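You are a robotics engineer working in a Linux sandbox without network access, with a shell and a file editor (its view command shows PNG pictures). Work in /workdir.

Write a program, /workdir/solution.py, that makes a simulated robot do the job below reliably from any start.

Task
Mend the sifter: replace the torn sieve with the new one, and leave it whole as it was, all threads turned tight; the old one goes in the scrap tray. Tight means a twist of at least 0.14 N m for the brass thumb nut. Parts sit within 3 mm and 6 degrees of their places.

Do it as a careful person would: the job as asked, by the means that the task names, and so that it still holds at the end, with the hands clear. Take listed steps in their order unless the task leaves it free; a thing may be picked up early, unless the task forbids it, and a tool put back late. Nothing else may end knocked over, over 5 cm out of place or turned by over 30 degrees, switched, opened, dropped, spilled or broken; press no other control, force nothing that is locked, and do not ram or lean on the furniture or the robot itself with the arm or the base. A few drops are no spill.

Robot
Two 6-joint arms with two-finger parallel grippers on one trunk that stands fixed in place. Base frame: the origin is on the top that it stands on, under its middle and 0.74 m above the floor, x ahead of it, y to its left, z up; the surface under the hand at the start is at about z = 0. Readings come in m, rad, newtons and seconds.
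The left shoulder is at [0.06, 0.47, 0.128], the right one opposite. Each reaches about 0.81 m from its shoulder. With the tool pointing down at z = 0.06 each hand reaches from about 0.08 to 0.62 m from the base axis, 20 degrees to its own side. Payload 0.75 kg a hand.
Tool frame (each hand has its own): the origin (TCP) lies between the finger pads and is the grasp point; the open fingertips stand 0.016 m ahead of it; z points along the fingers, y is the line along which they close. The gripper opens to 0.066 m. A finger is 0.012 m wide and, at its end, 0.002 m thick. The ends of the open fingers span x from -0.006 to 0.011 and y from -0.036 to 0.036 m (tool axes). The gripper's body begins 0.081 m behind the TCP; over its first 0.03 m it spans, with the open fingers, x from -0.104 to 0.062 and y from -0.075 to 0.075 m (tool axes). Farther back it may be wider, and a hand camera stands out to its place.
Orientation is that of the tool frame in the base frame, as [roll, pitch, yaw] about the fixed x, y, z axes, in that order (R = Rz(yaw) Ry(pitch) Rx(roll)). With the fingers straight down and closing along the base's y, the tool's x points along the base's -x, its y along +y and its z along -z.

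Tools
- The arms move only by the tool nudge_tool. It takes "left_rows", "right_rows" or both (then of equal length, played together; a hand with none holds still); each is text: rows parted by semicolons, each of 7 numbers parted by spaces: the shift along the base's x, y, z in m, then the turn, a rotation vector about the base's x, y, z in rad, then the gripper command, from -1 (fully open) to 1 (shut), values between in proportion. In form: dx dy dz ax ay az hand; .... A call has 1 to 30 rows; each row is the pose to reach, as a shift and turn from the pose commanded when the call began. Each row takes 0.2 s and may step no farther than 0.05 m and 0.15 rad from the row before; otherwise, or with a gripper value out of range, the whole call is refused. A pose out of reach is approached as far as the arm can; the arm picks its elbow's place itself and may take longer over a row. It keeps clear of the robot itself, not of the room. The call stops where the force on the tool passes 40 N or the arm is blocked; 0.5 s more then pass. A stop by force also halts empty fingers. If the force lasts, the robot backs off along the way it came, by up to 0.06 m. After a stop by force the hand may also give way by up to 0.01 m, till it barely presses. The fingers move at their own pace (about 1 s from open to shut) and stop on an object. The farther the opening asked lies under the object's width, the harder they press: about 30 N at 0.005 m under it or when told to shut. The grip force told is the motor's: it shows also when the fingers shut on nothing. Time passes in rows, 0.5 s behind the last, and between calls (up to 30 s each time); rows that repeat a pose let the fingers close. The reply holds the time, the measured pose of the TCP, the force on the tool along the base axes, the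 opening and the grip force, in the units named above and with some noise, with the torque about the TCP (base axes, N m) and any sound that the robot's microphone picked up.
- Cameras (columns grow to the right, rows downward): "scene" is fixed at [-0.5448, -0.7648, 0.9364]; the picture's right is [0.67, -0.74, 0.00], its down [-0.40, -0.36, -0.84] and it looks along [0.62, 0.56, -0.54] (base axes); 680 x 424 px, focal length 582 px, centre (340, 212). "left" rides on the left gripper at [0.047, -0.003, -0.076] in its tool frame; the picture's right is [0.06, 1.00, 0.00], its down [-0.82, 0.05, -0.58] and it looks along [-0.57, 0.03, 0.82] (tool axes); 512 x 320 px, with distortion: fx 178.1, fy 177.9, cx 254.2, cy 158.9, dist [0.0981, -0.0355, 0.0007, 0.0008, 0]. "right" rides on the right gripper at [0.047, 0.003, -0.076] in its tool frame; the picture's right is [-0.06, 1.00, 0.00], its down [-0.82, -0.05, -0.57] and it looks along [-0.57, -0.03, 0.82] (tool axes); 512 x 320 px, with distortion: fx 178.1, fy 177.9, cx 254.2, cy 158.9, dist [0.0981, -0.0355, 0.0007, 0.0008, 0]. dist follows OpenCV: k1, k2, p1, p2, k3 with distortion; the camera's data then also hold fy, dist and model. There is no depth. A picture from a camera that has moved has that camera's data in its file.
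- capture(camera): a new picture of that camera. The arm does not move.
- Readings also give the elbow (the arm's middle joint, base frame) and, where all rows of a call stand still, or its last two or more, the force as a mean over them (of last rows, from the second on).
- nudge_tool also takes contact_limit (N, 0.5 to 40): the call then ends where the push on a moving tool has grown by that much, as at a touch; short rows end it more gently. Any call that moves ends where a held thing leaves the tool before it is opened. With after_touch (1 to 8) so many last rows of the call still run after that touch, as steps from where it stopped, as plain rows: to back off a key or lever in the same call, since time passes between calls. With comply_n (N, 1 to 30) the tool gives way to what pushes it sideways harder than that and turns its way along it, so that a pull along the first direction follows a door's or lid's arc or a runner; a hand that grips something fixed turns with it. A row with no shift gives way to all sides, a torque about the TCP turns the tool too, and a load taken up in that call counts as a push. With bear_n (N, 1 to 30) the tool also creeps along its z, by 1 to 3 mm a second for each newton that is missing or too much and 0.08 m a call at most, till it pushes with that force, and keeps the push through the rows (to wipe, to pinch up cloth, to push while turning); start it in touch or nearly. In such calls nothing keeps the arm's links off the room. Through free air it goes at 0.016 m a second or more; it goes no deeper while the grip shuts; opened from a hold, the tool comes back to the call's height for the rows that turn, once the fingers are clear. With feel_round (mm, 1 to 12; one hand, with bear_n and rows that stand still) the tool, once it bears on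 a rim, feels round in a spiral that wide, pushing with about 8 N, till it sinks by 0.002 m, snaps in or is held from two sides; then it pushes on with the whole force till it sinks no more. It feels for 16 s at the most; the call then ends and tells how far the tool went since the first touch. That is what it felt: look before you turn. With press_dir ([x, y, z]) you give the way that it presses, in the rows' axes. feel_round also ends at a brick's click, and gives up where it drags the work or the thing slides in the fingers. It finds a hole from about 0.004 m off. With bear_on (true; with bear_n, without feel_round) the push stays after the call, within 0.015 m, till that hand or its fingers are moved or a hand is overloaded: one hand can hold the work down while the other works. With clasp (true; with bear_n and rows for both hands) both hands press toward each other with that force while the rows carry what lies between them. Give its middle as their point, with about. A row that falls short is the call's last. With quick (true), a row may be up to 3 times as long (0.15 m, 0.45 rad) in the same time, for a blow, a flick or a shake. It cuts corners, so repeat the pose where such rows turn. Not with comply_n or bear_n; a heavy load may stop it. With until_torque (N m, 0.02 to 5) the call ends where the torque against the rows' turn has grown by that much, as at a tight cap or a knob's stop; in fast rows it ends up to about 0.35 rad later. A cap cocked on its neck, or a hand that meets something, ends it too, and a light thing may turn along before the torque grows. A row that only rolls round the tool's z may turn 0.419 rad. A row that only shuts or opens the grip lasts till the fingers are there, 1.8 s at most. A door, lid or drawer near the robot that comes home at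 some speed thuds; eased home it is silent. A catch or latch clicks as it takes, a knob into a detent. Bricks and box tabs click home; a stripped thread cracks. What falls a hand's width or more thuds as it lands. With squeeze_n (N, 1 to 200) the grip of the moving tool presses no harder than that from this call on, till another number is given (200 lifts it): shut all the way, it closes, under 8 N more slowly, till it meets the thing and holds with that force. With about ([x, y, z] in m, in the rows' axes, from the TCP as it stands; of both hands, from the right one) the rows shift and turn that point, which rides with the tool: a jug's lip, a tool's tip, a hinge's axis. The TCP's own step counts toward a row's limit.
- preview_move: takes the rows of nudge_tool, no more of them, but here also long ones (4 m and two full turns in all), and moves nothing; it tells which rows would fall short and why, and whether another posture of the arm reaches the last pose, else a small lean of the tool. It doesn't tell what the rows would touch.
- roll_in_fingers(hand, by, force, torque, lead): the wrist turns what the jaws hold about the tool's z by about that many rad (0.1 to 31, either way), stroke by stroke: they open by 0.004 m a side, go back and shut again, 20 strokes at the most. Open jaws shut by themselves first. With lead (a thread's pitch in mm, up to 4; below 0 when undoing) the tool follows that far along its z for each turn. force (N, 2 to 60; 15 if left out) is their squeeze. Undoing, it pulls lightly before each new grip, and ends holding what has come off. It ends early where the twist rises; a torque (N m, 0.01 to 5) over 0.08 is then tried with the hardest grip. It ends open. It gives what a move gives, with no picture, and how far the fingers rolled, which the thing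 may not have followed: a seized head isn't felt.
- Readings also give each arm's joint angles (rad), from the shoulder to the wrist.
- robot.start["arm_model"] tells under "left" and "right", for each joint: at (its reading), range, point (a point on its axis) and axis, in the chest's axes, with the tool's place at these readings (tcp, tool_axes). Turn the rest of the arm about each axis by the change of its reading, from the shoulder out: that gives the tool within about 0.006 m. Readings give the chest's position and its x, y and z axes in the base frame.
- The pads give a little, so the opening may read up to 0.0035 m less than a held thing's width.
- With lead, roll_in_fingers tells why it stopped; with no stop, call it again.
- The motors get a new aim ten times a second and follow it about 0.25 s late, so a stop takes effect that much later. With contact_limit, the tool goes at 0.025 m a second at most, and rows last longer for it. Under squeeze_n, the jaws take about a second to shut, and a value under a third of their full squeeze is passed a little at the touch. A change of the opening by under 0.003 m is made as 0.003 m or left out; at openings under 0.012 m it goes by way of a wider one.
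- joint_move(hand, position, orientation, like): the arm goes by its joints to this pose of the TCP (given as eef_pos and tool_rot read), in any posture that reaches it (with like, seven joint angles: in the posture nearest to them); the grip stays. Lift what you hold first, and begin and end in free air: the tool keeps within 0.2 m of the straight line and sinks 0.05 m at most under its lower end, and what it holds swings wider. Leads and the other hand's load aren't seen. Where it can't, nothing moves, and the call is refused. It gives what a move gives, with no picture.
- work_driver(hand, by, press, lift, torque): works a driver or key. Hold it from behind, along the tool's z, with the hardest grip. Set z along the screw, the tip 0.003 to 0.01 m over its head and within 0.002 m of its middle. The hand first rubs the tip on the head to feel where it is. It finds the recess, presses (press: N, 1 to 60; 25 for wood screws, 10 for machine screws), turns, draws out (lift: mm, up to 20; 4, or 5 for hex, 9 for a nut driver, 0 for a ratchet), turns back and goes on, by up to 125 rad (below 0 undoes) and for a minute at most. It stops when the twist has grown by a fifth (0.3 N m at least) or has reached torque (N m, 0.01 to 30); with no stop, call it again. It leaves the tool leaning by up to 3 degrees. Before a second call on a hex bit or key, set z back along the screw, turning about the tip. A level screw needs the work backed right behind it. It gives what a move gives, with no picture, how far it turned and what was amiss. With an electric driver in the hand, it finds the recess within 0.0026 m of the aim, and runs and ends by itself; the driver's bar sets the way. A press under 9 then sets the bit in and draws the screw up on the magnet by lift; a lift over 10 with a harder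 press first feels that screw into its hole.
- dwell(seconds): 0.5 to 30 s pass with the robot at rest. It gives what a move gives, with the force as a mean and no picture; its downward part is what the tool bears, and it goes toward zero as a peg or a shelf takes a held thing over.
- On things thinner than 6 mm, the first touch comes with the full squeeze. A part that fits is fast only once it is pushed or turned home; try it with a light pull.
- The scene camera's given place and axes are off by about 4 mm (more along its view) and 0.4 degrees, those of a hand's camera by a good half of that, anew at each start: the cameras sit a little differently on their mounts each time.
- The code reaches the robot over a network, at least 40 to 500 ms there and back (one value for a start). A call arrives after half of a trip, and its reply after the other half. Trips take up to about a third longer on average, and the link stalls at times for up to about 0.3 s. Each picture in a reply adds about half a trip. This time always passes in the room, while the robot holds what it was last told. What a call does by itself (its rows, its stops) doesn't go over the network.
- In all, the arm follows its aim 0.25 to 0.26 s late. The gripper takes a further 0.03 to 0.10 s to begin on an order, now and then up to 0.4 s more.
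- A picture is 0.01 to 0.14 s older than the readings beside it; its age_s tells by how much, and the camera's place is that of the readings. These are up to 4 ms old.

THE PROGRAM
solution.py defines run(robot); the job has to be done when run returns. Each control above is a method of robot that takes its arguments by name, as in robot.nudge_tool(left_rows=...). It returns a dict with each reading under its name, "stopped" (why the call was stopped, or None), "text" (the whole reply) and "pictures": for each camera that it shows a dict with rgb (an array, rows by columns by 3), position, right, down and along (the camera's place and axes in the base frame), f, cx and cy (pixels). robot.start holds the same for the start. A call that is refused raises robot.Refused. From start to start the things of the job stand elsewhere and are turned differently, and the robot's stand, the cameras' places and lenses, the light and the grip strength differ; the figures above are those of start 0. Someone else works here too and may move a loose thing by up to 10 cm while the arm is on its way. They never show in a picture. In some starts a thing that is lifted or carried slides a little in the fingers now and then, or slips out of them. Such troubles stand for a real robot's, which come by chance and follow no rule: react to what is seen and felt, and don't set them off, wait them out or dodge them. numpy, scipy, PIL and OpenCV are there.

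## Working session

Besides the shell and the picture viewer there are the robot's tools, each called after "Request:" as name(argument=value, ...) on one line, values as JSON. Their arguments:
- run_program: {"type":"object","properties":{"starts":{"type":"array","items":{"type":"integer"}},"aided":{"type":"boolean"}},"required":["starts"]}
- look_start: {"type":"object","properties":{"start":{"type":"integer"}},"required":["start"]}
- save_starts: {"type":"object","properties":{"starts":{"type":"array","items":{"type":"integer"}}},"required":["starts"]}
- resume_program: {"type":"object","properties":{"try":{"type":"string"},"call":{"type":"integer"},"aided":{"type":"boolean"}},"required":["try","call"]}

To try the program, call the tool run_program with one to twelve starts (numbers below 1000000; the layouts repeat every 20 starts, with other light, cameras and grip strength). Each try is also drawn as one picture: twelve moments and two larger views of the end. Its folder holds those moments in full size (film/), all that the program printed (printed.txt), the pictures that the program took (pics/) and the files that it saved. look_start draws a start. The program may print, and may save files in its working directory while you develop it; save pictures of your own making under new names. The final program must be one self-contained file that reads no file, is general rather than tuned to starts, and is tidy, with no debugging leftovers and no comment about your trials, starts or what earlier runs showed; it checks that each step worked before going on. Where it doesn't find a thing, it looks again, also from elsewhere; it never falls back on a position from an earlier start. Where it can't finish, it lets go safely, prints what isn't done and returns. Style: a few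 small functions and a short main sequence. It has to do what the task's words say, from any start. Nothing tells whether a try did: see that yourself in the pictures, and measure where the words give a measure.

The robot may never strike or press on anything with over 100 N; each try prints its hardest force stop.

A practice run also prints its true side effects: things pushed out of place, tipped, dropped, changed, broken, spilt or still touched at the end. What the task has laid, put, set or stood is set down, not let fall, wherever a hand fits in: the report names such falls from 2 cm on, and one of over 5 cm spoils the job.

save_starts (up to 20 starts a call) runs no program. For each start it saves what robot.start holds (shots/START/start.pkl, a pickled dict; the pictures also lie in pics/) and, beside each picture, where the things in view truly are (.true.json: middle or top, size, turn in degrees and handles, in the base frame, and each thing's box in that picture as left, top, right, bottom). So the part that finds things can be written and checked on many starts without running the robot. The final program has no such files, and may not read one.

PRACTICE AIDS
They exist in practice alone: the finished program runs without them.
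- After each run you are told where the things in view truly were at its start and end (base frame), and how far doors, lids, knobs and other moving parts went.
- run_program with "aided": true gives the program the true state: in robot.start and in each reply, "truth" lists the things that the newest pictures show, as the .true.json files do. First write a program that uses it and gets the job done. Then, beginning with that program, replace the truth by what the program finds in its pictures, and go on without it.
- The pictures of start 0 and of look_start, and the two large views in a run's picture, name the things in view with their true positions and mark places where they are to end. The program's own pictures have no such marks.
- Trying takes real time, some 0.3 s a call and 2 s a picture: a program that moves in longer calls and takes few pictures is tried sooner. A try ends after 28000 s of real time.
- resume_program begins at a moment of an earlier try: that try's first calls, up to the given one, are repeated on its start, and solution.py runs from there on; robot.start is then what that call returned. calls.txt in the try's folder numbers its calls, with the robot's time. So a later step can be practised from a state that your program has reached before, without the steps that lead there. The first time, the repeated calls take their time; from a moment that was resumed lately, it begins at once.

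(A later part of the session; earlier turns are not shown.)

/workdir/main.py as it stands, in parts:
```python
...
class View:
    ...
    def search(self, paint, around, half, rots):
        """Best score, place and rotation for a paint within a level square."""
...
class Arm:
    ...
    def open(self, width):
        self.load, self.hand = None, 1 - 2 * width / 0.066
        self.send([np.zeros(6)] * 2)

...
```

```bash
cd /workdir && cat lg.sh mv.py build.py devtail.py 2>/dev/null | head -150; ls runs | tail -15; ./lg.sh 017_start12 120 205 | cut -c1-220
```

```text
#!/bin/bash
# lg.sh run from to [extra grep -v]
awk -v a=$2 -v b=$3 '$1+0>=a && $1+0<=b && $1 ~ /^[0-9]+$/' runs/$1/out.txt | grep -v -E "${4:-ZZZ}" | sed 's/stopped in row \([0-9]*\) ([a-z]* hand): /r\1 /; s/the force on the tool changed by as much as was asked/FORCE/; s/; the commanded pose now lies on the row.s line, as far along as the tool got/ (line)/; s/; the commanded pose is now the measured one/ (meas)/; s/  */ /g; s/\[ /[/g' | cut -c1-${W:-170}
# lists jumps of things that are not held (aided runs)
import pickle,sys,numpy as np
for run in sys.argv[1:]:
    s,c=pickle.load(open(f'/workdir/runs/{run}/rec.pkl','rb'))
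    last={}; hand={'left':None,'right':None}
    for i,(n,k,r) in enumerate(c):
        for sd in hand:
            if sd+'_eef_pos' in r: hand[sd]=(np.array(r[sd+'_eef_pos']),r[sd+'_width'])
        if n!='capture': continue
        for t in r.get('truth') or []:
            if 'centre' not in t: continue
            p=np.array(t['centre']); nm=t['name']
            held=any(h is not None and np.linalg.norm(h[0]-p)<.05 and h[1]<.032 for h in hand.values())
            if nm in last:
                q,j,qh,y,tl=last[nm]
                if not held and (np.linalg.norm(p-q)>.0045 and not (qh and np.linalg.norm((p-q)[:2])<.01) or t['tilt']>8 and tl<=8):
                    d=min(np.linalg.norm(h[0]-q) for h in hand.values() if h)
                    print(run,nm,'calls',j+1,i+1,(q*1e3).round(),'->',(p*1e3).round(),'yaw',y,t['yaw'],'tilt',t['tilt'],'was held' if qh else 'hand %.0f mm'%(d*1e3))
            last[nm]=(p,i,held,t['yaw'],t['tilt'])
import sys
src=open('/workdir/main.py').read()
if sys.argv[1]=='clean':
    out=''.join(l for l in src.splitlines(True) if not l.rstrip().endswith('#dbg'))
else:
    out=src+open('/workdir/devtail.py').read()+'RESUME = %r\n'%((sys.argv[2],int(sys.argv[3])) if len(sys.argv)>2 else None,)
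open('/workdir/solution.py','w').write(out)


# ---- dev only
import pickle, traceback
np.set_printoptions(suppress=True, precision=2, linewidth=200, sign=' ')
_run = run
REC = None
OUT = None
def log(*a):
    print('%3d %5.0f' % (len(REC.calls), REC.clock), *a, file=OUT, flush=True)
class Done(BaseException): pass
class Recorder:
    def __init__(s, robot, resume=None):
        s.robot = robot; s.calls = []; s.old = []; s.clock = 0; s.npic = 0
        s.Refused = robot.Refused if robot else type('Refused', (Exception,), {})
        if resume:
            s.start, old = pickle.load(open(f'/workdir/runs/{resume[0]}/rec.pkl', 'rb')); s.old = old[:resume[1]]
        else: s.start = robot.start
    def __getattr__(s, name):
        def call(**k):
            i = len(s.calls)
            if i < len(s.old):
                assert s.old[i][0] == name, (i, name, s.old[i][0]); r = s.old[i][2]
            elif s.robot is None: raise Done()
            else: r = getattr(s.robot, name)(**k)
            s.calls.append((name, k, r)); s.clock = r.get('clock', s.clock)
            for l in r['text'].split('\n'):
                if any(w in l for w in ('thud', 'crack', 'click', 'sound', 'heard')): log('    SOUND', l[:200])
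            if r.get('truth') and name == 'capture':
                log('      T', *['%s %s %s %s' % (t['name'].split()[-1 if 'sieve' not in t['name'] else 0], np.round(np.array(t['centre']) * 1e3).astype(int).tolist(), t['yaw'], t['tilt']) for t in r['truth'] if t['name'] in ('brass thumb nut', 'yellow sweeper', 'new sieve', 'torn sieve')])
            return r
        return call
def run(robot, out='out.txt'):
    global REC, OUT
    REC = Recorder(robot, RESUME); OUT = open(out, 'w')
    try: _run(REC)
    except Exception: log(traceback.format_exc()); raise
    finally:
        if robot: pickle.dump((REC.start, REC.calls), open('rec.pkl', 'wb'))
016_start13
016_start4
016_start5
016_start6
016_start9
017_start1
017_start11
017_start12
017_start13
017_start14
017_start16
017_start17
017_start4
017_start5
017_start6
122 196 trimmed [-0.1 0.92 -1.27]
124 201 undo 8 rise 6.6 w 0.0274 [-0.11, 0.03, -0.06] [2.7, 4.6, 3.8]
130 209 T new [346, 169, 20] -83.0 0 sweeper [315, -8, 104] -90.0 0 nut [315, -10, 138] 33.0 0 torn [315, -10, 84] -90.0 0
130 209 glimpse sifter s 1.05 [314.5 -11.58 103.04] 0
130 209 measure sifter q 0.93 [314.86 -10.54 102.66] [-0.03 0.01 0. ]
130 209 level right [314.87 -10.5 102.66] [0.9 -0.26 0. ]
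131 209 T new [346, 169, 20] -83.0 0 sweeper [315, -8, 104] -90.0 0 nut [315, -10, 138] 33.0 0 torn [315, -10, 84] -90.0 0
131 209 on post? thumb nut q 0.80 s 0.39 [0.08 -0.13 6.45] -0.0
131 209 pick thumb nut right [314.87 -8.69 150.75]
139 220 trimmed [0.37 0.61 1.05]
141 221 T new [346, 169, 20] -83.0 0 sweeper [315, -8, 104] -90.0 0 nut [315, -10, 138] 23.0 0 torn [315, -10, 84] -90.0 0
141 221 held thumb nut q 0.75 [2.7 -0.14 5.72] [-0.17 0.01 -0. ] w 0.0254
143 225 stopped: r4 the held thing left the tool (meas) [315.6 -7.5 199.7] [-3.1, -3.6, -2.2]
143 225 SLIPPED thumb nut [315.6 -7.5 199.7]
147 230 T new [346, 169, 20] -83.0 0 sweeper [315, -8, 104] -90.0 0 nut [315, -10, 138] 23.0 0 torn [315, -10, 84] -90.0 0
147 230 glimpse sifter s 1.07 [314.87 -10.5 102.66] 0
149 232 T new [346, 169, 20] -83.0 0 sweeper [315, -8, 104] -90.0 0 nut [315, -10, 138] 23.0 0 torn [315, -10, 84] -90.0 0
149 232 glimpse sifter s 1.17 [314.87 -10.5 102.66] 0
149 232 measure sifter q 0.90 [314.65 -10.01 103.03] [-0.48 -0.11 0. ]
149 232 level right [314.42 -9.04 103.05] [1.38 -0.15 -0. ]
151 234 T new [346, 169, 20] -83.0 0 sweeper [315, -8, 104] -90.0 0 nut [315, -10, 138] 23.0 0 torn [315, -10, 84] -90.0 0
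151 234 glimpse sifter s 0.83 [314.42 -9.04 103.05] 0
151 234 measure sifter q 0.92 [314.79 -9.49 102.42] [0.46 0.1 -0. ]
151 234 level right [314.92 -10.1 102.43] [0.92 -0.25 0. ]
152 234 T new [346, 169, 20] -83.0 0 sweeper [315, -8, 104] -90.0 0 nut [315, -10, 138] 23.0 0 torn [315, -10, 84] -90.0 0
152 234 on post? thumb nut q 0.80 s 0.49 [-0.04 -0.69 6.36] -0.0
157 240 trimmed [-0.58 -1.2 1.49]
160 244 T new [346, 169, 20] -83.0 0 sweeper [315, -8, 104] -90.0 0 nut [315, -10, 138] 23.0 0 torn [315, -10, 84] -90.0 0
160 244 measure sifter q 1.00 [314.39 -9.66 102.54] [0. 0. 0.]
160 244 on post? thumb nut q 0.80 s 0.49 [-0.11 -0.95 6.64] 0.0
165 250 trimmed [-0.31 0.04 -0.12]
167 254 undo 0 rise 6.6 w 0.0220 [0.07, -0.03, -0.25] [9.4, 17.5, 0.8]
170 260 T new [346, 169, 20] -83.0 0 sweeper [311, -6, 104] -87.0 0 nut [311, -9, 138] -89.0 0 torn [311, -9, 84] -87.0 0
170 260 measure sifter q 1.00 [310.42 -7.75 102.92] [0. 0. -0.]
170 260 on post? thumb nut q 0.75 s 0.50 [0.01 -1.17 6.45] 0.0
175 266 trimmed [-0.18 0.15 -0.83]
177 270 stopped: r5 the held thing left the tool (meas) [295.9 -1.3 154.3] [-1.3, -3.0, -1.0]
177 270 undo 1 rise 6.5 w 0.0000 [0.04, -0.05, -0.02] [-1.3, -3.0, -1.0]
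180 274 T new [346, 169, 20] -83.0 0 sweeper [311, -7, 104] -84.0 0 nut [311, -9, 138] -99.0 0 torn [311, -9, 84] -87.0 0
180 274 measure sifter q 1.00 [310.07 -8.82 102.58] [0. 0. 0.]
180 274 on post? thumb nut q 0.77 s 0.49 [-0.28 -0.71 6.66] 0.0
185 280 trimmed [-0.73 0.08 -0.67]
187 285 undo 2 rise 6.7 w 0.0270 [-0.01, 0.0, -0.01] [3.8, 7.6, 5.4]
193 294 T new [346, 169, 20] -83.0 0 sweeper [311, -7, 104] -81.0 0 nut [356, -8, 81] -177.0 90 torn [311, -9, 84] -87.0 0
193 294 glimpse sifter s 0.83 [310.07 -8.82 102.43] 0
193 294 measure sifter q 0.93 [310.86 -8.9 102.96] [0.19 -0.11 0. ]
193 294 level right [310.71 -9.14 102.96] [0.74 -0.13 0. ]
194 294 T new [346, 169, 20] -83.0 0 sweeper [311, -7, 104] -81.0 0 nut [356, -8, 81] -177.0 90 torn [311, -9, 84] -87.0 0
194 294 on post? thumb nut q 0.36 s 0.00 [0.04 -2.8 8.4 ] -0.0
196 296 T new [346, 169, 20] -83.0 0 sweeper [311, -7, 104] -81.0 0 nut [356, -8, 81] -177.0 90 torn [311, -9, 84] -87.0 0
196 296 glimpse sifter s 0.86 [310.71 -9.14 102.96] 0
196 296 measure sifter q 0.93 [311.13 -9.04 102.81] [-0.05 0.09 -0. ]
196 296 level right [311.25 -8.97 102.81] [0.79 -0.22 0. ]
197 296 T new [346, 169, 20] -83.0 0 sweeper [311, -7, 104] -81.0 0 nut [356, -8, 81] -177.0 90 torn [311, -9, 84] -87.0 0
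197 296 on post? thumb nut q 0.39 s -0.05 [0.27 -4.14 12.69] -0.0
199 298 T new [346, 169, 20] -83.0 0 sweeper [311, -7, 104] -81.0 0 nut [356, -8, 81] -177.0 90 torn [311, -9, 84] -87.0 0
199 298 glimpse thumb nut s 0.02 [189.25 23.03 12.21] 0
201 300 T new [346, 169, 20] -83.0 0 sweeper [311, -7, 104] -81.0 0 nut [356, -8, 81] -177.0 90 torn [311, -9, 84] -87.0 0
201 300 glimpse thumb nut s 0.23 [229.25 -142.97 12.21] 0
203 302 T new [346, 169, 20] -83.0 0 sweeper [311, -7, 104] -81.0 0 nut [356, -8, 81] -177.0 90 torn [311, -9, 84] -87.0 0
203 302 glimpse thumb nut s 0.00 [431.25 129.03 12.21] 0
205 307 T new [346, 169, 20] -83.0 0 sweeper [311, -7, 104] -81.0 0 nut [356, -8, 81] -177.0 90 torn [311, -9, 84] -87.0 0
205 307 glimpse thumb nut s 0.14 [229.75 -318.25 12.21] 0
```

```bash
cd /workdir && cat > cl.py <<'E'
import pickle,sys,numpy as np
np.set_printoptions(suppress=True,precision=1,linewidth=220)
run,a,b=sys.argv[1],int(sys.argv[2]),int(sys.argv[3])
s,c=pickle.load(open(f'/workdir/runs/{run}/rec.pkl','rb'))
for i in range(a-1,min(b,len(c))):
    n,k,r=c[i]
    if n=='capture':
        print(i+1,'cap',*['%s %s y%s t%s'%(t['name'].split()[-1],np.round(np.array(t['centre'])*1e3,1).tolist(),t['yaw'],t['tilt']) for t in r.get('truth') or [] if any(w in t['name'] for w in sys.argv[4:])]); continue
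    sd='left' if 'left_rows' in k else 'right'
    rows=k.get(sd+'_rows','').split(';'); last=np.array(rows[-1].split(),float)
    print(i+1,sd[0],'n%d'%len(rows),last[:3]*1e3,np.round(last[3:],2).tolist(),{kk:v for kk,v in k.items() if 'rows' not in kk},'->',np.array(r[sd+'_eef_pos'])*1e3,np.round(r[sd+'_tool_rot'],2).tolist(),'j6 %.2f'%r[sd+'_joint angles'][6],'w%.1f'%(r[sd+'_width']*1e3),r[sd+'_wrist_force'],(r['stopped'] or '')[:60])
E
python3 cl.py 017_start12 115 193 nut | cut -c1-230
```

```text
115 cap nut [315.0, -10.0, 138.0] y98.0 t0
116 r n2 [-0.3 -5.6  6. ] [0.01, 0.0, -0.01, -0.27] {} -> [312.   -8.2 147.6] [-3.13, 0.01, 1.62] j6 2.59 w42.2 [3.9, 7.3, 1.7] 
117 r n2 [ 3.9 -0.9  6.4] [0.0, -0.01, 0.0, -0.27] {} -> [315.  -11.3 150. ] [-3.14, 0.02, 1.62] j6 2.59 w42.2 [0.8, 2.4, -2.1] 
118 r n2 [-1.3  2.2  0.6] [0.01, 0.01, 0.01, -0.27] {} -> [315.1  -9.5 155.1] [-3.14, 0.01, 1.62] j6 2.58 w42.2 [-1.1, -1.8, -2.7] 
119 r n2 [-1.1 -1.  -7.8] [-0.01, 0.0, -0.0, -0.27] {} -> [315.1  -8.4 151.7] [-3.14, 0.01, 1.62] j6 2.58 w42.2 [2.9, 4.6, 0.5] 
120 r n2 [-0.9 -1.7  0. ] [-0.01, 0.0, -0.0, -0.27] {} -> [313.9 -10.6 151.6] [-3.13, 0.02, 1.62] j6 2.58 w42.2 [1.8, 3.7, 0.7] 
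121 r n2 [ 0.9  1.5 -0. ] [0.01, -0.0, -0.0, -0.27] {} -> [313.8 -10.3 151.6] [-3.13, 0.01, 1.62] j6 2.58 w42.2 [-1.2, -0.8, -0.8] 
122 r n2 [ 1.3  0.1 -0. ] [0.0, -0.01, -0.0, -0.27] {} -> [314.6 -10.5 151.9] [-3.14, 0.02, 1.62] j6 2.58 w42.2 [-0.1, 1.0, -0.6] 
123 r n2 [0. 0. 0.] [0.0, 0.0, 0.0, 1.0] {'squeeze_n': 18} -> [315.  -10.1 152. ] [-3.14, 0.01, 1.62] j6 2.58 w27.4 [1.0, 2.5, 2.2] 
124 r n13 [0. 0. 0.] [-0.09, -0.08, 5.2, 1.0] {} -> [315.1 -10.2 152.1] [3.13, 0.0, 0.54] j6 -2.61 w27.4 [2.7, 4.6, 3.8] 
125 r n2 [0. 0. 0.] [0.0, 0.0, 0.0, -0.27] {} -> [315.  -10.2 152.1] [3.13, 0.01, 0.54] j6 -2.62 w42.2 [0.2, 0.7, -0.1] 
126 r n7 [0. 0. 0.] [0.04, 0.04, -2.61, -0.27] {} -> [314.8 -11.5 152.6] [-3.14, -0.02, -2.07] j6 -0.01 w42.2 [-0.5, -1.6, -0.5] 
127 r n2 [0. 0. 0.] [0.0, 0.0, 0.0, -0.52] {} -> [315.5 -11.2 152.6] [-3.13, -0.01, -2.07] j6 -0.01 w50.3 [0.3, 0.3, 0.3] 
128 r n4 [ 0.8  1.5 18.2] [-0.01, 0.01, -0.0, -0.52] {} -> [315.9  -9.9 174.9] [-3.13, -0.01, -2.08] j6 -0.00 w50.3 [-3.0, -5.9, -2.1] 
129 r n6 [-3.  -0.8 11.4] [0.06, -0.0, 0.5, -0.52] {} -> [314.2  -7.5 177.3] [3.12, 0.04, -1.58] j6 -0.50 w50.3 [3.4, 4.4, 1.3] 
130 cap nut [315.0, -10.0, 138.0] y33.0 t0
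131 cap nut [315.0, -10.0, 138.0] y33.0 t0
132 r n2 [ 0.7 -1.2 -9.1] [0.05, -0.02, 0.01, -0.52] {} -> [314.9  -8.1 167.9] [3.13, 0.08, -1.57] j6 -0.52 w50.3 [3.3, 6.6, 1.6] 
133 r n4 [ -0.   -0.6 -16.2] [0.0, -0.0, -0.0, -0.52] {} -> [314.2 -10.4 152.4] [3.14, 0.09, -1.57] j6 -0.53 w50.3 [3.3, 6.3, 2.2] 
134 r n2 [ 2.   4.  -8.2] [-0.01, 0.0, -0.0, -0.52] {} -> [315.3 -10.1 152.6] [3.14, 0.09, -1.57] j6 -0.53 w50.3 [-3.6, -5.3, -2.5] 
135 r n2 [-0.4  1.4 -1.9] [-0.0, 0.0, -0.0, -0.52] {} -> [316.   -8.7 150.8] [3.14, 0.08, -1.57] j6 -0.53 w50.3 [-3.0, -4.5, -0.6] 
136 r n2 [-1.3 -0.8 -0.1] [-0.0, 0.01, 0.0, -0.52] {} -> [315.1 -10.  149.9] [3.13, 0.08, -1.57] j6 -0.53 w50.3 [-1.1, -4.2, -1.1] 
137 r n2 [0.2 1.7 0.1] [0.01, -0.0, -0.0, -0.52] {} -> [315.7  -7.9 150.2] [3.14, 0.09, -1.57] j6 -0.53 w50.3 [-0.4, 0.2, 1.3] 
138 r n2 [-1.1 -1.3 -0.1] [-0.01, 0.01, 0.0, -0.52] {} -> [314.   -7.9 150. ] [3.13, 0.09, -1.57] j6 -0.53 w50.3 [0.3, 1.2, 0.6] 
139 r n2 [ 1.4 -1.  -0.1] [-0.01, -0.01, -0.0, -0.52] {} -> [314.5  -9.3 149.7] [3.13, 0.08, -1.57] j6 -0.53 w50.3 [-1.5, -2.5, -0.6] 
140 r n2 [0. 0. 0.] [0.0, 0.0, 0.0, 1.0] {'squeeze_n': 20} -> [315.2  -8.7 149.7] [3.13, 0.08, -1.57] j6 -0.53 w25.4 [-0.4, 1.0, 0.9] 
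141 cap nut [315.0, -10.0, 138.0] y23.0 t0
142 r n4 [-0.4 -0.1 10.6] [0.0, -0.0, -0.0, 1.0] {'contact_limit': 14} -> [314.  -10.9 155.8] [3.13, 0.07, -1.57] j6 -0.53 w25.4 [-3.5, -4.0, -2.9] 
143 r n4 [ 0.9  2.2 38.5] [0.01, -0.01, -0.01, 1.0] {} -> [315.6  -7.5 199.7] [3.14, 0.09, -1.58] j6 -0.51 w0.0 [-3.1, -3.6, -2.2] stopped in row 4 (right hand): the held thing left the tool;
144 r n2 [0. 0. 0.] [0.0, 0.0, 0.0, -0.52] {} -> [315.1  -7.8 199.4] [3.14, 0.09, -1.58] j6 -0.51 w49.4 [-1.5, -2.2, -0.3] 
145 r n4 [ 0.5  0.9 26.6] [-0.01, 0.0, -0.0, -0.52] {} -> [315.1  -7.7 228.4] [3.14, 0.09, -1.57] j6 -0.51 w49.4 [-1.7, -3.5, -2.4] 
146 r n3 [  0.1 -38.6   7.8] [-0.05, -0.01, 0.0, -0.52] {} -> [317.1 -42.1 229. ] [3.14, 0.04, -1.57] j6 -0.54 w49.4 [1.2, 3.0, -0.2] 
147 cap nut [315.0, -10.0, 138.0] y23.0 t0
148 r n3 [ -4.   36.3 -16.3] [0.09, 0.01, 0.0, -0.52] {} -> [313.4 -13.2 220.4] [3.14, 0.13, -1.57] j6 -0.52 w49.4 [-2.6, -6.1, -2.3] 
149 cap nut [315.0, -10.0, 138.0] y23.0 t0
150 r n3 [  1.4   2.9 -40.9] [-0.11, -0.0, -0.0, -0.52] {} -> [314.8  -9.1 178.8] [3.14, 0.02, -1.57] j6 -0.51 w49.4 [-3.9, -6.2, -1.9] 
151 cap nut [315.0, -10.0, 138.0] y23.0 t0
152 cap nut [315.0, -10.0, 138.0] y23.0 t0
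153 r n2 [0. 0. 0.] [0.0, 0.0, 0.0, -0.27] {} -> [314.6  -8.6 179.2] [3.14, 0.02, -1.57] j6 -0.51 w43.4 [-2.2, -3.8, -0.7] 
154 r n2 [  0.3  -1.5 -11.5] [-0.04, 0.0, 0.0, -0.27] {} -> [315.2  -9.7 170.8] [-3.14, -0.0, -1.57] j6 -0.51 w43.4 [-1.7, -1.4, -0.6] 
155 r n2 [-0.3 -0.4 -3.1] [-0.01, 0.01, 0.0, -0.27] {} -> [314.3 -11.6 165.8] [3.13, -0.03, -1.57] j6 -0.51 w43.4 [-3.1, -5.5, -1.9] 
156 r n2 [-0.1  0.1  8.7] [0.02, -0.01, 0.0, -0.27] {} -> [315.8  -9.3 165.8] [3.14, -0.02, -1.57] j6 -0.51 w43.4 [2.5, 2.4, 1.0] 
157 r n2 [-0.9 -0.8  1.9] [0.0, 0.0, 0.0, -0.27] {} -> [315.5  -8.9 166.2] [3.14, -0.02, -1.57] j6 -0.51 w43.4 [3.1, 5.5, 1.5] 
158 r n3 [ -0.6  -1.2 -15. ] [-0.0, -0.0, 0.0, -0.27] {} -> [314.2 -11.  151.3] [3.14, -0.01, -1.57] j6 -0.50 w43.4 [4.2, 6.5, 1.1] 
159 r n8 [0. 0. 0.] [-0.0, -0.02, -3.1, -0.27] {} -> [309.  -10.5 160.7] [-3.12, 0.05, 1.63] j6 2.59 w43.4 [-2.7, -3.5, -1.3] 
160 cap nut [315.0, -10.0, 138.0] y23.0 t0
161 r n2 [  8.   -0.6 -10.1] [0.04, -0.02, 0.0, -0.27] {} -> [320.1 -10.7 141. ] [-3.13, 0.03, 1.61] j6 2.59 w43.4 [4.1, 7.6, 0.8] 
162 r n2 [-7.3  1.1 13. ] [0.02, -0.01, 0.02, -0.27] {} -> [317.2 -10.1 153.6] [-3.14, 0.01, 1.62] j6 2.58 w43.4 [3.2, 6.1, 0.2] 
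163 r n2 [-2.8  0.4 -3. ] [-0.01, 0.0, 0.01, -0.27] {} -> [312.9  -9.7 151.5] [-3.14, 0.01, 1.63] j6 2.58 w43.4 [3.9, 7.5, 1.7] 
164 r n2 [ 1.5 -0.2  0. ] [-0.0, -0.01, -0.0, -0.27] {} -> [312.8  -9.7 151.7] [-3.14, 0.01, 1.63] j6 2.58 w43.4 [1.4, 1.4, -0.5] 
165 r n2 [ 1.3  0.  -0. ] [0.0, -0.01, -0.0, -0.27] {} -> [314.7  -9.7 150.7] [3.13, 0.01, 1.63] j6 2.58 w43.4 [3.9, 5.8, 1.3] 
166 r n2 [0. 0. 0.] [0.0, 0.0, 0.0, 1.0] {'squeeze_n': 30} -> [314.2 -11.3 151.2] [3.14, 0.02, 1.63] j6 2.58 w25.1 [0.0, -3.0, 0.4] 
167 r n13 [0. 0. 0.] [-0.06, 0.09, 5.2, 1.0] {} -> [319.4  -3.9 151.1] [3.09, -0.03, 0.53] j6 -2.59 w22.0 [9.4, 17.5, 0.8] 
168 r n2 [0. 0. 0.] [0.0, 0.0, 0.0, -0.27] {} -> [319.   -3.8 151.2] [3.09, -0.03, 0.54] j6 -2.60 w41.9 [-0.3, -0.7, 0.0] 
169 r n13 [0. 0. 0.] [0.06, -0.09, -5.2, -0.27] {} -> [314.   -9.1 150.9] [3.13, 0.02, 1.64] j6 2.57 w41.9 [4.6, 6.9, 1.0] 
170 cap nut [311.0, -9.0, 138.0] y-89.0 t0
171 r n2 [-3.6  3.1 -6.9] [-0.01, 0.02, 0.0, -0.27] {} -> [310.2  -9.3 154.5] [-3.14, 0.02, 1.64] j6 2.58 w41.9 [-2.7, -6.2, -1.4] 
172 r n2 [-0.3  0.6 -7.1] [-0.0, 0.0, 0.0, -0.27] {} -> [309.4  -6.5 148. ] [-3.13, 0.01, 1.64] j6 2.58 w41.9 [1.2, 2.7, 1.2] 
173 r n2 [ 2.4 -0.8  6.1] [-0.01, -0.01, 0.0, -0.27] {} -> [310.7  -9.6 152. ] [-3.14, 0.02, 1.64] j6 2.58 w41.9 [-4.0, -5.3, -2.8] 
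174 r n2 [-0.7  3.1 -1.2] [0.01, 0.01, 0.0, -0.27] {} -> [310.1  -6.6 151.9] [-3.14, 0.01, 1.64] j6 2.58 w41.9 [-2.4, -6.3, -1.4] 
175 r n2 [ 0.6 -2.1  0. ] [-0.01, -0.0, -0.0, -0.27] {} -> [310.6  -7.9 151.6] [-3.14, 0.02, 1.64] j6 2.58 w41.9 [-3.6, -6.2, -0.7] 
176 r n2 [0. 0. 0.] [0.0, 0.0, 0.0, 1.0] {'squeeze_n': 18} -> [310.7  -7.7 151.6] [-3.14, 0.02, 1.64] j6 2.58 w27.0 [-3.9, -5.0, -0.6] 
177 r n13 [0. 0. 0.] [0.04, 0.17, 5.2, 1.0] {} -> [295.9  -1.3 154.3] [-3.12, -0.09, -2.85] j6 0.80 w0.0 [-1.3, -3.0, -1.0] stopped in row 5 (right hand): the held thing left the tool;
178 r n2 [0. 0. 0.] [0.0, 0.0, 0.0, -0.27] {} -> [293.6   0.  154.4] [-3.12, -0.09, -2.84] j6 0.80 w42.4 [-1.1, -1.8, -0.5] 
179 r n5 [0. 0. 0.] [-0.14, -0.09, -1.79, -0.27] {} -> [297.1   2.2 156.5] [-3.08, 0.07, 1.66] j6 2.59 w43.0 [-0.4, -0.4, -3.1] 
180 cap nut [311.0, -9.0, 138.0] y-99.0 t0
181 r n2 [ 14.3 -12.6  -2.5] [0.06, -0.06, 0.0, -0.27] {} -> [310.5 -12.2 145.7] [-3.13, 0.04, 1.64] j6 2.58 w42.4 [3.8, 6.2, 1.7] 
182 r n2 [-1.3  3.8  4.9] [0.03, -0.0, 0.02, -0.27] {} -> [310.2  -9.9 150.8] [-3.14, 0.01, 1.65] j6 2.56 w42.4 [4.7, 7.2, 1.7] 
183 r n2 [-0.1  0.8 -0. ] [0.0, 0.0, 0.0, -0.27] {} -> [310.  -10.6 151.3] [-3.14, 0.02, 1.65] j6 2.56 w42.4 [-0.4, -2.1, -1.9] 
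184 r n2 [-0.1  2.  -0. ] [0.01, 0.0, 0.0, -0.27] {} -> [308.7  -7.6 151.5] [-3.13, 0.0, 1.66] j6 2.56 w42.4 [0.3, 1.7, 0.4] 
185 r n2 [ 1.4 -2.1 -0. ] [-0.01, -0.01, -0.0, -0.27] {} -> [310.8  -8.9 151.3] [-3.14, 0.0, 1.66] j6 2.56 w42.4 [4.3, 5.7, 1.1] 
186 r n2 [0. 0. 0.] [0.0, 0.0, 0.0, 1.0] {'squeeze_n': 18} -> [310.8  -9.9 151.7] [-3.14, 0.0, 1.66] j6 2.56 w27.1 [3.1, 4.8, 2.0] 
187 r n13 [0. 0. 0.] [-0.01, 0.09, 5.2, 1.0] {} -> [312.8  -8.2 157.9] [3.1, -0.02, 0.56] j6 -2.62 w27.0 [3.8, 7.6, 5.4] 
188 r n2 [0. 0. 0.] [0.0, 0.0, 0.0, -0.27] {} -> [312.6  -8.2 157.9] [3.1, -0.02, 0.57] j6 -2.62 w42.0 [0.6, 0.7, -0.1] 
189 r n7 [0. 0. 0.] [0.0, -0.04, -2.62, -0.27] {} -> [308.9  -9.5 158.7] [3.13, -0.09, -2.04] j6 -0.03 w42.0 [-4.1, -6.3, -2.0] 
190 r n2 [0. 0. 0.] [0.0, 0.0, 0.0, -0.52] {} -> [308.7  -9.5 158.7] [3.13, -0.09, -2.04] j6 -0.03 w50.0 [-0.1, -1.7, -0.4] 
191 r n4 [ 0.3  0.6 21.5] [-0.01, 0.0, 0.0, -0.52] {} -> [308.8  -8.8 180.8] [3.13, -0.09, -2.04] j6 -0.02 w50.0 [-4.0, -6.6, -3.4] 
192 r n6 [ 1.3 -2.1  4.8] [0.13, -0.04, 0.47, -0.52] {} -> [311.6  -8.5 177. ] [3.12, 0.04, -1.58] j6 -0.50 w50.0 [3.3, 6.7, 1.7] 
193 cap nut [356.0, -8.0, 81.0] y-177.0 t90
```

```bash
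cd /workdir && cat > t15.py <<'E'
import pickle,glob,numpy as np,re
for f in sorted(glob.glob('runs/01[4-9]*/out.txt')):
    L=open(f).read().split('\n')
    for i,l in enumerate(L):
        if 'pick thumb nut' in l and int(l.split()[0])<200:
            before=[x for x in L[:i] if ' T ' in x and 'nut' in x][-1]
            after=[x for x in L[i:] if ' T ' in x and 'nut' in x][:2]
            g=lambda x: re.search(r'nut (\[.*?\] \S+ \S+)',x).group(1)
            print(f[5:-8],l.split()[0],g(before),'|',' | '.join(g(a) for a in after), [x[10:70] for x in L[i:i+8] if 'stopped' in x])
E
python3 t15.py; grep -h undo runs/017_start12/out.txt runs/017_start1/out.txt runs/017_start4/out.txt| cut -c1-120
```

```text
014_start3 112 [315, -10, 138] 21.0 0 | [315, -10, 138] 21.0 0 | [315, -9, 156] 21.0 0 []
014_start8 118 [265, 40, 138] 24.0 0 | [265, 40, 138] 22.0 0 | [265, 41, 151] 23.0 0 []
015_start3 112 [315, -10, 138] 21.0 0 | [315, -10, 138] 21.0 0 | [315, -9, 156] 21.0 0 []
016_start0 100 [315, 90, 138] 37.0 0 | [315, 90, 138] 35.0 0 | [315, 90, 158] 34.0 0 []
016_start1 107 [265, -60, 138] 19.0 0 | [265, -60, 138] 20.0 0 | [265, -60, 158] 20.0 0 []
016_start10 124 [315, -10, 138] 10.0 0 | [315, -10, 138] 9.0 0 | [314, -9, 157] 9.0 0 []
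016_start13 110 [315, -60, 138] 28.0 0 | [315, -60, 138] 18.0 0 | [313, -58, 158] 19.0 0 []
016_start4 119 [315, 40, 138] 58.0 0 | [315, 40, 138] 58.0 0 | [316, 39, 157] 58.0 0 []
016_start5 114 [315, -10, 138] 54.0 0 | [315, -10, 138] 55.0 0 | [314, -10, 160] 54.0 0 []
016_start6 114 [265, -10, 138] 15.0 0 | [265, -10, 138] 15.0 0 | [265, -10, 158] 15.0 1 []
016_start9 126 [265, -10, 138] 38.0 0 | [265, -10, 138] 37.0 0 | [264, -9, 156] 35.0 0 []
017_start1 122 [265, -60, 138] 10.0 0 | [265, -60, 138] 10.0 0 | [266, -58, 185] 9.0 1 []
017_start11 114 [315, -10, 138] 7.0 0 | [315, -10, 138] 7.0 0 | [316, -9, 180] 7.0 0 []
017_start12 131 [315, -10, 138] 33.0 0 | [315, -10, 138] 23.0 0 | [315, -10, 138] 23.0 0 ['    stopped: stopped in row 4 (right hand): the held thing l']
017_start13 106 [315, -60, 138] 49.0 0 | [315, -60, 138] 47.0 0 | [315, -59, 186] 48.0 0 []
017_start14 101 [315, -60, 138] 96.0 0 | [315, -60, 138] 95.0 0 | [317, -59, 187] 94.0 1 []
017_start16 121 [315, -10, 138] 36.0 0 | [315, -10, 138] 34.0 0 | [316, -9, 183] 34.0 0 []
017_start17 99 [265, 40, 138] 23.0 0 | [265, 40, 138] 18.0 0 | [266, 38, 185] 19.0 0 []
017_start4 96 [315, 40, 138] 34.0 0 | [315, 40, 138] 33.0 0 | [317, 39, 181] 33.0 0 []
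017_start5 118 [315, -10, 138] 32.0 0 | [315, -10, 138] 24.0 1 | [315, -10, 181] 23.0 1 []
017_start6 119 [265, -10, 138] 56.0 0 | [265, -10, 138] 58.0 0 | [266, -9, 187] 57.0 1 []
 54    80   undo 0 rise 0.9 w 0.0251 [0.3, -0.04, -0.12] [-2.6, -4.4, -0.3]
 62    95   undo 1 rise 1.6 w 0.0272 [-0.1, -0.06, -0.07] [1.1, 3.8, 4.7]
 72   112   undo 2 rise 2.3 w 0.0253 [-0.14, 0.05, -0.03] [0.4, 0.9, 7.1]
 79   125   undo 3 rise 3.0 w 0.0271 [-0.17, -0.06, -0.06] [-1.9, -2.1, 0.8]
 85   137   undo 4 rise 4.0 w 0.0253 [0.05, -0.04, -0.1] [2.2, 4.3, 0.3]
 94   152   undo 5 rise 4.6 w 0.0271 [-0.11, 0.02, -0.07] [1.5, 2.8, 7.4]
105   169   undo 6 rise 5.4 w 0.0253 [-0.04, -0.03, -0.04] [-0.6, -0.8, -0.6]
112   182   undo 7 rise 6.3 w 0.0254 [-0.12, 0.09, -0.04] [-1.1, -2.5, 5.9]
124   201   undo 8 rise 6.6 w 0.0274 [-0.11, 0.03, -0.06] [2.7, 4.6, 3.8]
167   254   undo 0 rise 6.6 w 0.0220 [0.07, -0.03, -0.25] [9.4, 17.5, 0.8]
177   270   undo 1 rise 6.5 w 0.0000 [0.04, -0.05, -0.02] [-1.3, -3.0, -1.0]
187   285   undo 2 rise 6.7 w 0.0270 [-0.01, 0.0, -0.01] [3.8, 7.6, 5.4]
 56    87   undo 0 rise 0.6 w 0.0250 [0.18, 0.1, -0.04] [1.9, 1.7, -0.6]
 62    98   undo 1 rise 1.7 w 0.0273 [0.01, 0.1, -0.07] [0.6, 2.8, 6.8]
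 72   114   undo 2 rise 2.0 w 0.0252 [0.24, 0.08, -0.04] [1.2, -0.9, 0.0]
 82   130   undo 3 rise 2.9 w 0.0269 [-0.06, 0.01, -0.01] [0.2, 2.0, -0.3]
 88   141   undo 4 rise 4.1 w 0.0252 [0.2, 0.11, -0.07] [1.3, 1.0, 1.5]
 95   154   undo 5 rise 4.6 w 0.0271 [0.04, 0.05, -0.08] [1.1, 0.1, 1.8]
100   164   undo 6 rise 5.4 w 0.0252 [0.24, -0.02, -0.04] [0.4, -1.7, 0.5]
107   176   undo 7 rise 6.2 w 0.0271 [0.03, -0.02, -0.05] [-1.9, -3.8, 0.5]
115   190   undo 8 rise 6.6 w 0.0254 [-0.05, -0.03, 0.0] [1.1, 0.8, 2.4]
 37    53   undo 0 rise -0.0 w 0.0250 [0.19, 0.22, -0.04] [0.9, 0.0, 5.2]
 45    67   undo 1 rise 0.7 w 0.0270 [0.08, 0.07, -0.02] [-0.3, 2.5, 1.8]
 50    77   undo 2 rise 1.8 w 0.0253 [0.0, 0.07, -0.09] [-0.1, 2.4, -0.1]
 57    89   undo 3 rise 2.7 w 0.0270 [0.04, 0.2, -0.05] [-0.8, 0.0, 1.1]
 62   100   undo 4 rise 3.5 w 0.0254 [0.05, 0.2, -0.08] [2.2, -1.0, 0.8]
 68   111   undo 5 rise 4.3 w 0.0270 [0.1, -0.1, -0.06] [0.3, -2.6, 0.4]
 74   123   undo 6 rise 5.6 w 0.0253 [0.08, -0.02, -0.08] [-0.1, -0.9, 0.0]
 82   136   undo 7 rise 5.6 w 0.0270 [0.05, 0.05, -0.03] [-1.6, 5.6, 2.5]
 89   149   undo 8 rise 5.7 w 0.0266 [-0.04, -0.02, -0.05] [1.7, -0.9, -0.1]
```

```bash
cd /workdir && for r in 1 4 5 6 13 16 17; do echo == $r; grep -h " screw" runs/017_start$r/out.txt | tail -4 | cut -c1-130; grep -c "felt" runs/017_start$r/out.txt; grep -h "SLIPPED\|left the tool" runs/017_start$r/out.txt | cut -c1-150; done
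```

```text
== 1
418   585   screw 5 False False wound 2.61 w 0.0254 [0.08, -0.12, 0.07] [-0.6, -2.0, -1.3]
428   606   screw 6 False False wound 2.60 w 0.0273 [0.03, 0.01, 0.08] [2.0, 2.4, 0.3]
435   621   screw 7 True False wound 0.42 w 0.0254 [0.0, -0.06, -0.23] [0.7, 1.9, 1.1]
442   631   screw 8 False True wound -2.41 w 0.0256 [-0.07, 0.07, 0.0] [1.8, 0.1, 1.1]
0
== 4
372   539   screw 5 False False wound 2.61 w 0.0272 [-0.14, 0.04, 0.06] [-2.5, 2.8, -0.5]
379   557   screw 6 False False wound 2.61 w 0.0254 [-0.06, -0.1, 0.06] [-0.8, 2.3, 0.1]
384   567   screw 7 True False wound -0.68 w 0.0270 [-0.05, 0.02, -0.12] [0.6, 0.3, 0.0]
392   578   screw 8 False True wound -2.40 w 0.0250 [0.0, 0.03, -0.29] [0.9, 0.6, 0.9]
0
== 5
471   668   screw 5 False False wound 2.60 w 0.0274 [-0.13, 0.02, 0.08] [0.9, 0.6, 6.0]
479   685   screw 6 False False wound 2.61 w 0.0253 [-0.11, 0.09, 0.07] [2.1, 2.9, 6.2]
488   699   screw 7 True False wound -1.09 w 0.0272 [-0.06, -0.04, -0.17] [2.1, 4.7, 4.8]
498   714   screw 8 False True wound -2.15 w 0.0250 [-0.01, -0.12, -0.2] [-1.4, -1.9, 0.3]
1
226   336     stopped: stopped in row 7 (left hand): the held thing left the tool; the commanded pose is now the measured one [ 288.1  228.1  125.8] [
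226   336 SLIPPED new sieve [ 288.1  228.1  125.8]
== 6
451   593   screw 5 False False wound 2.59 w 0.0255 [-0.04, 0.1, 0.03] [3.7, 5.8, 2.2]
461   612   screw 6 False False wound 2.59 w 0.0272 [-0.11, 0.01, 0.07] [0.7, 1.2, 6.0]
469   625   screw 7 True False wound -0.61 w 0.0255 [-0.15, 0.0, -0.22] [0.5, 3.4, 3.9]
480   637   screw 8 False True wound -2.47 w 0.0270 [-0.16, 0.06, -0.14] [0.8, 3.5, 4.9]
0
188   262     stopped: stopped in row 12 (right hand): the held thing left the tool; the commanded pose is now the measured one [ 261.     0.7  146.1]
188   262 SLIPPED torn sieve [ 261.     0.7  146.1]
== 13
390   575   screw 5 False False wound 2.60 w 0.0273 [0.1, -0.06, 0.08] [2.0, 3.9, -0.1]
401   597   screw 6 False False wound 2.61 w 0.0255 [-0.01, -0.03, 0.08] [0.4, 0.5, -0.5]
410   612   screw 7 True False wound -0.44 w 0.0255 [0.01, 0.01, -0.25] [0.2, 0.5, 0.0]
417   621   screw 8 False True wound -2.52 w 0.0264 [0.01, -0.01, -0.1] [0.6, -0.1, 0.7]
0
== 16
404   602   screw 6 False False wound 2.60 w 0.0266 [-0.04, 0.04, 0.12] [1.6, 3.6, -0.3]
413   622   screw 7 False False wound 2.61 w 0.0252 [-0.07, 0.17, 0.1] [2.0, 3.7, 0.0]
420   635   screw 8 True False wound -0.23 w 0.0256 [-0.1, 0.0, -0.17] [0.2, 2.4, 2.3]
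432   650   screw 9 False True wound -2.51 w 0.0248 [-0.04, 0.08, -0.33] [1.9, 3.3, 4.0]
0
== 17
392   512   screw 5 False False wound 2.59 w 0.0272 [0.08, -0.06, 0.08] [-1.0, -1.6, 0.9]
401   530   screw 6 False False wound 2.61 w 0.0255 [-0.05, -0.01, 0.08] [0.0, -2.4, -1.5]
409   544   screw 7 True False wound -0.51 w 0.0263 [0.0, -0.02, -0.1] [-1.1, 0.7, 0.7]
420   556   screw 8 False True wound -2.52 w 0.0269 [0.02, -0.02, -0.3] [0.9, 0.3, 1.2]
0
```

```bash
cd /workdir && cat > t16.py <<'E'
import pickle,sys,numpy as np
from scipy.spatial.transform import Rotation as Rot
np.set_printoptions(suppress=True,precision=0,linewidth=220)
for run in sys.argv[1:]:
    s,c=pickle.load(open(f'/workdir/runs/{run}/rec.pkl','rb'))
    last={'left':s,'right':s}; print(run)
    for i,(n,k,r) in enumerate(c):
        if n=='capture': continue
        sd='left' if 'left_rows' in k else 'right'
        row=np.array(k[sd+'_rows'].split(';')[-1].split(),float)
        if r['stopped'] and 'measured' in r['stopped']: print('   ',i+1,sd,'MEAS',r['stopped'][:70])
        if not row[:3].any() and np.linalg.norm(row[3:6])>1.5 and row[6]<0.9:
            p=last[sd]; z=lambda q: Rot.from_euler('xyz',q[sd+'_tool_rot']).apply([0,0,1])
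            print(i+1,sd[0],'%.1f'%row[5],'dz',(z(r)-z(p))[:2]*1e3,'dp',(np.array(r[sd+'_eef_pos'])-p[sd+'_eef_pos'])*1e3,'aim-read',(row[3:6]/np.linalg.norm(row[3:6])*-np.sign(row[5])-z(p))[:2]*1e3,end=' | ' if i%1 else '\n')
        last[sd]=r
E
python3 t16.py 017_start12 017_start6
```

```text
017_start12
44 r -3.1 dz [3. 3.] dp [-1.  1.  0.] aim-read [19. 38.]
56 r -5.2 dz [2. 2.] dp [ 0.  1. -2.] aim-read [13. 21.]
64 r -5.2 dz [-10. -12.] dp [-1. -1. -3.] aim-read [ 5. 13.]
74 r -5.2 dz [-7. -0.] dp [-1.  0. -2.] aim-read [ 8. 20.]
81 r -5.2 dz [-0. -4.] dp [ 0. -1.  2.] aim-read [14. 23.]
87 r -5.2 dz [-2. -3.] dp [-2. -0. -0.] aim-read [16. 35.]
96 r -5.2 dz [-2. -2.] dp [ 1.  2. -3.] aim-read [ 7. 15.]
107 r -5.2 dz [2. 8.] dp [ 0.  2. -0.] aim-read [19. 38.]
114 r -5.2 dz [ 3. 15.] dp [ 1.  4. -1.] aim-read [14. 33.]
126 r -2.6 dz [-1. -5.] dp [-0. -1.  1.] aim-read [18. 28.]
    143 right MEAS stopped in row 4 (right hand): the held thing left the tool; the comma
159 r -3.1 dz [-19. -41.] dp [-5.  0.  9.] aim-read [4. 7.]
169 r -5.2 dz [-40.  14.] dp [-5. -5. -0.] aim-read [-38.  12.]
    177 right MEAS stopped in row 5 (right hand): the held thing left the tool; the comma
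179 r -1.8 dz [ 20. -25.] dp [3. 2. 2.] aim-read [ 3. -3.]
189 r -2.6 dz [-87. -49.] dp [-4. -1.  1.] aim-read [-40.   9.]
017_start6
45 r -3.0 dz [ 2. -2.] dp [-0. -1.  0.] aim-read [18. 33.]
55 r -5.2 dz [3. 5.] dp [-0.  2. -0.] aim-read [ 9. 22.]
61 r -5.2 dz [-4. -1.] dp [-1.  0.  1.] aim-read [12. 39.]
68 r -5.2 dz [ 2. -6.] dp [ 0. -1. -1.] aim-read [10. 14.]
77 r -5.2 dz [-3.  3.] dp [-1.  0.  2.] aim-read [10. 38.]
84 r -5.2 dz [ 0. -3.] dp [ 0. -0. -1.] aim-read [10. 23.]
91 r -5.2 dz [3. 3.] dp [1. 1. 1.] aim-read [18. 38.]
99 r -5.2 dz [-2.  4.] dp [-1.  2.  1.] aim-read [ 8. 26.]
107 r -5.2 dz [-0. -2.] dp [-1. -0.  1.] aim-read [16. 35.]
114 r -2.6 dz [-2.  9.] dp [-1.  2.  0.] aim-read [ 9. 28.]
    188 right MEAS stopped in row 12 (right hand): the held thing left the tool; the comm
393 r 2.2 dz [-42. -36.] dp [-1. -2. -2.] aim-read [ -5. -12.]
407 r 5.2 dz [42. -9.] dp [ 0. -1. -5.] aim-read [ 34. -10.]
416 r 5.2 dz [37. -6.] dp [-1. -1. -6.] aim-read [ 33. -10.]
423 r 5.2 dz [ 37. -12.] dp [-2.  0. -7.] aim-read [ 30. -11.]
431 r 5.2 dz [ 40. -10.] dp [-4.  3. -7.] aim-read [ 34. -11.]
445 r 5.2 dz [40.  1.] dp [-3.  2. -2.] aim-read [35. -3.]
453 r 5.2 dz [42. -1.] dp [-6.  2. -2.] aim-read [37. -4.]
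463 r 5.2 dz [39. -4.] dp [-6.  2. -6.] aim-read [34. -7.]
    469 right MEAS stopped in row 12 (right hand): the torque grew by the amount asked; t
471 r 2.0 dz [-32. -17.] dp [-3.  1.  2.] aim-read [4. 6.]
    480 right MEAS stopped in row 3 (right hand): the torque grew by the amount asked; th
482 r -2.5 dz [ -6. -58.] dp [-1. -2.  2.] aim-read [-2. -5.]
```

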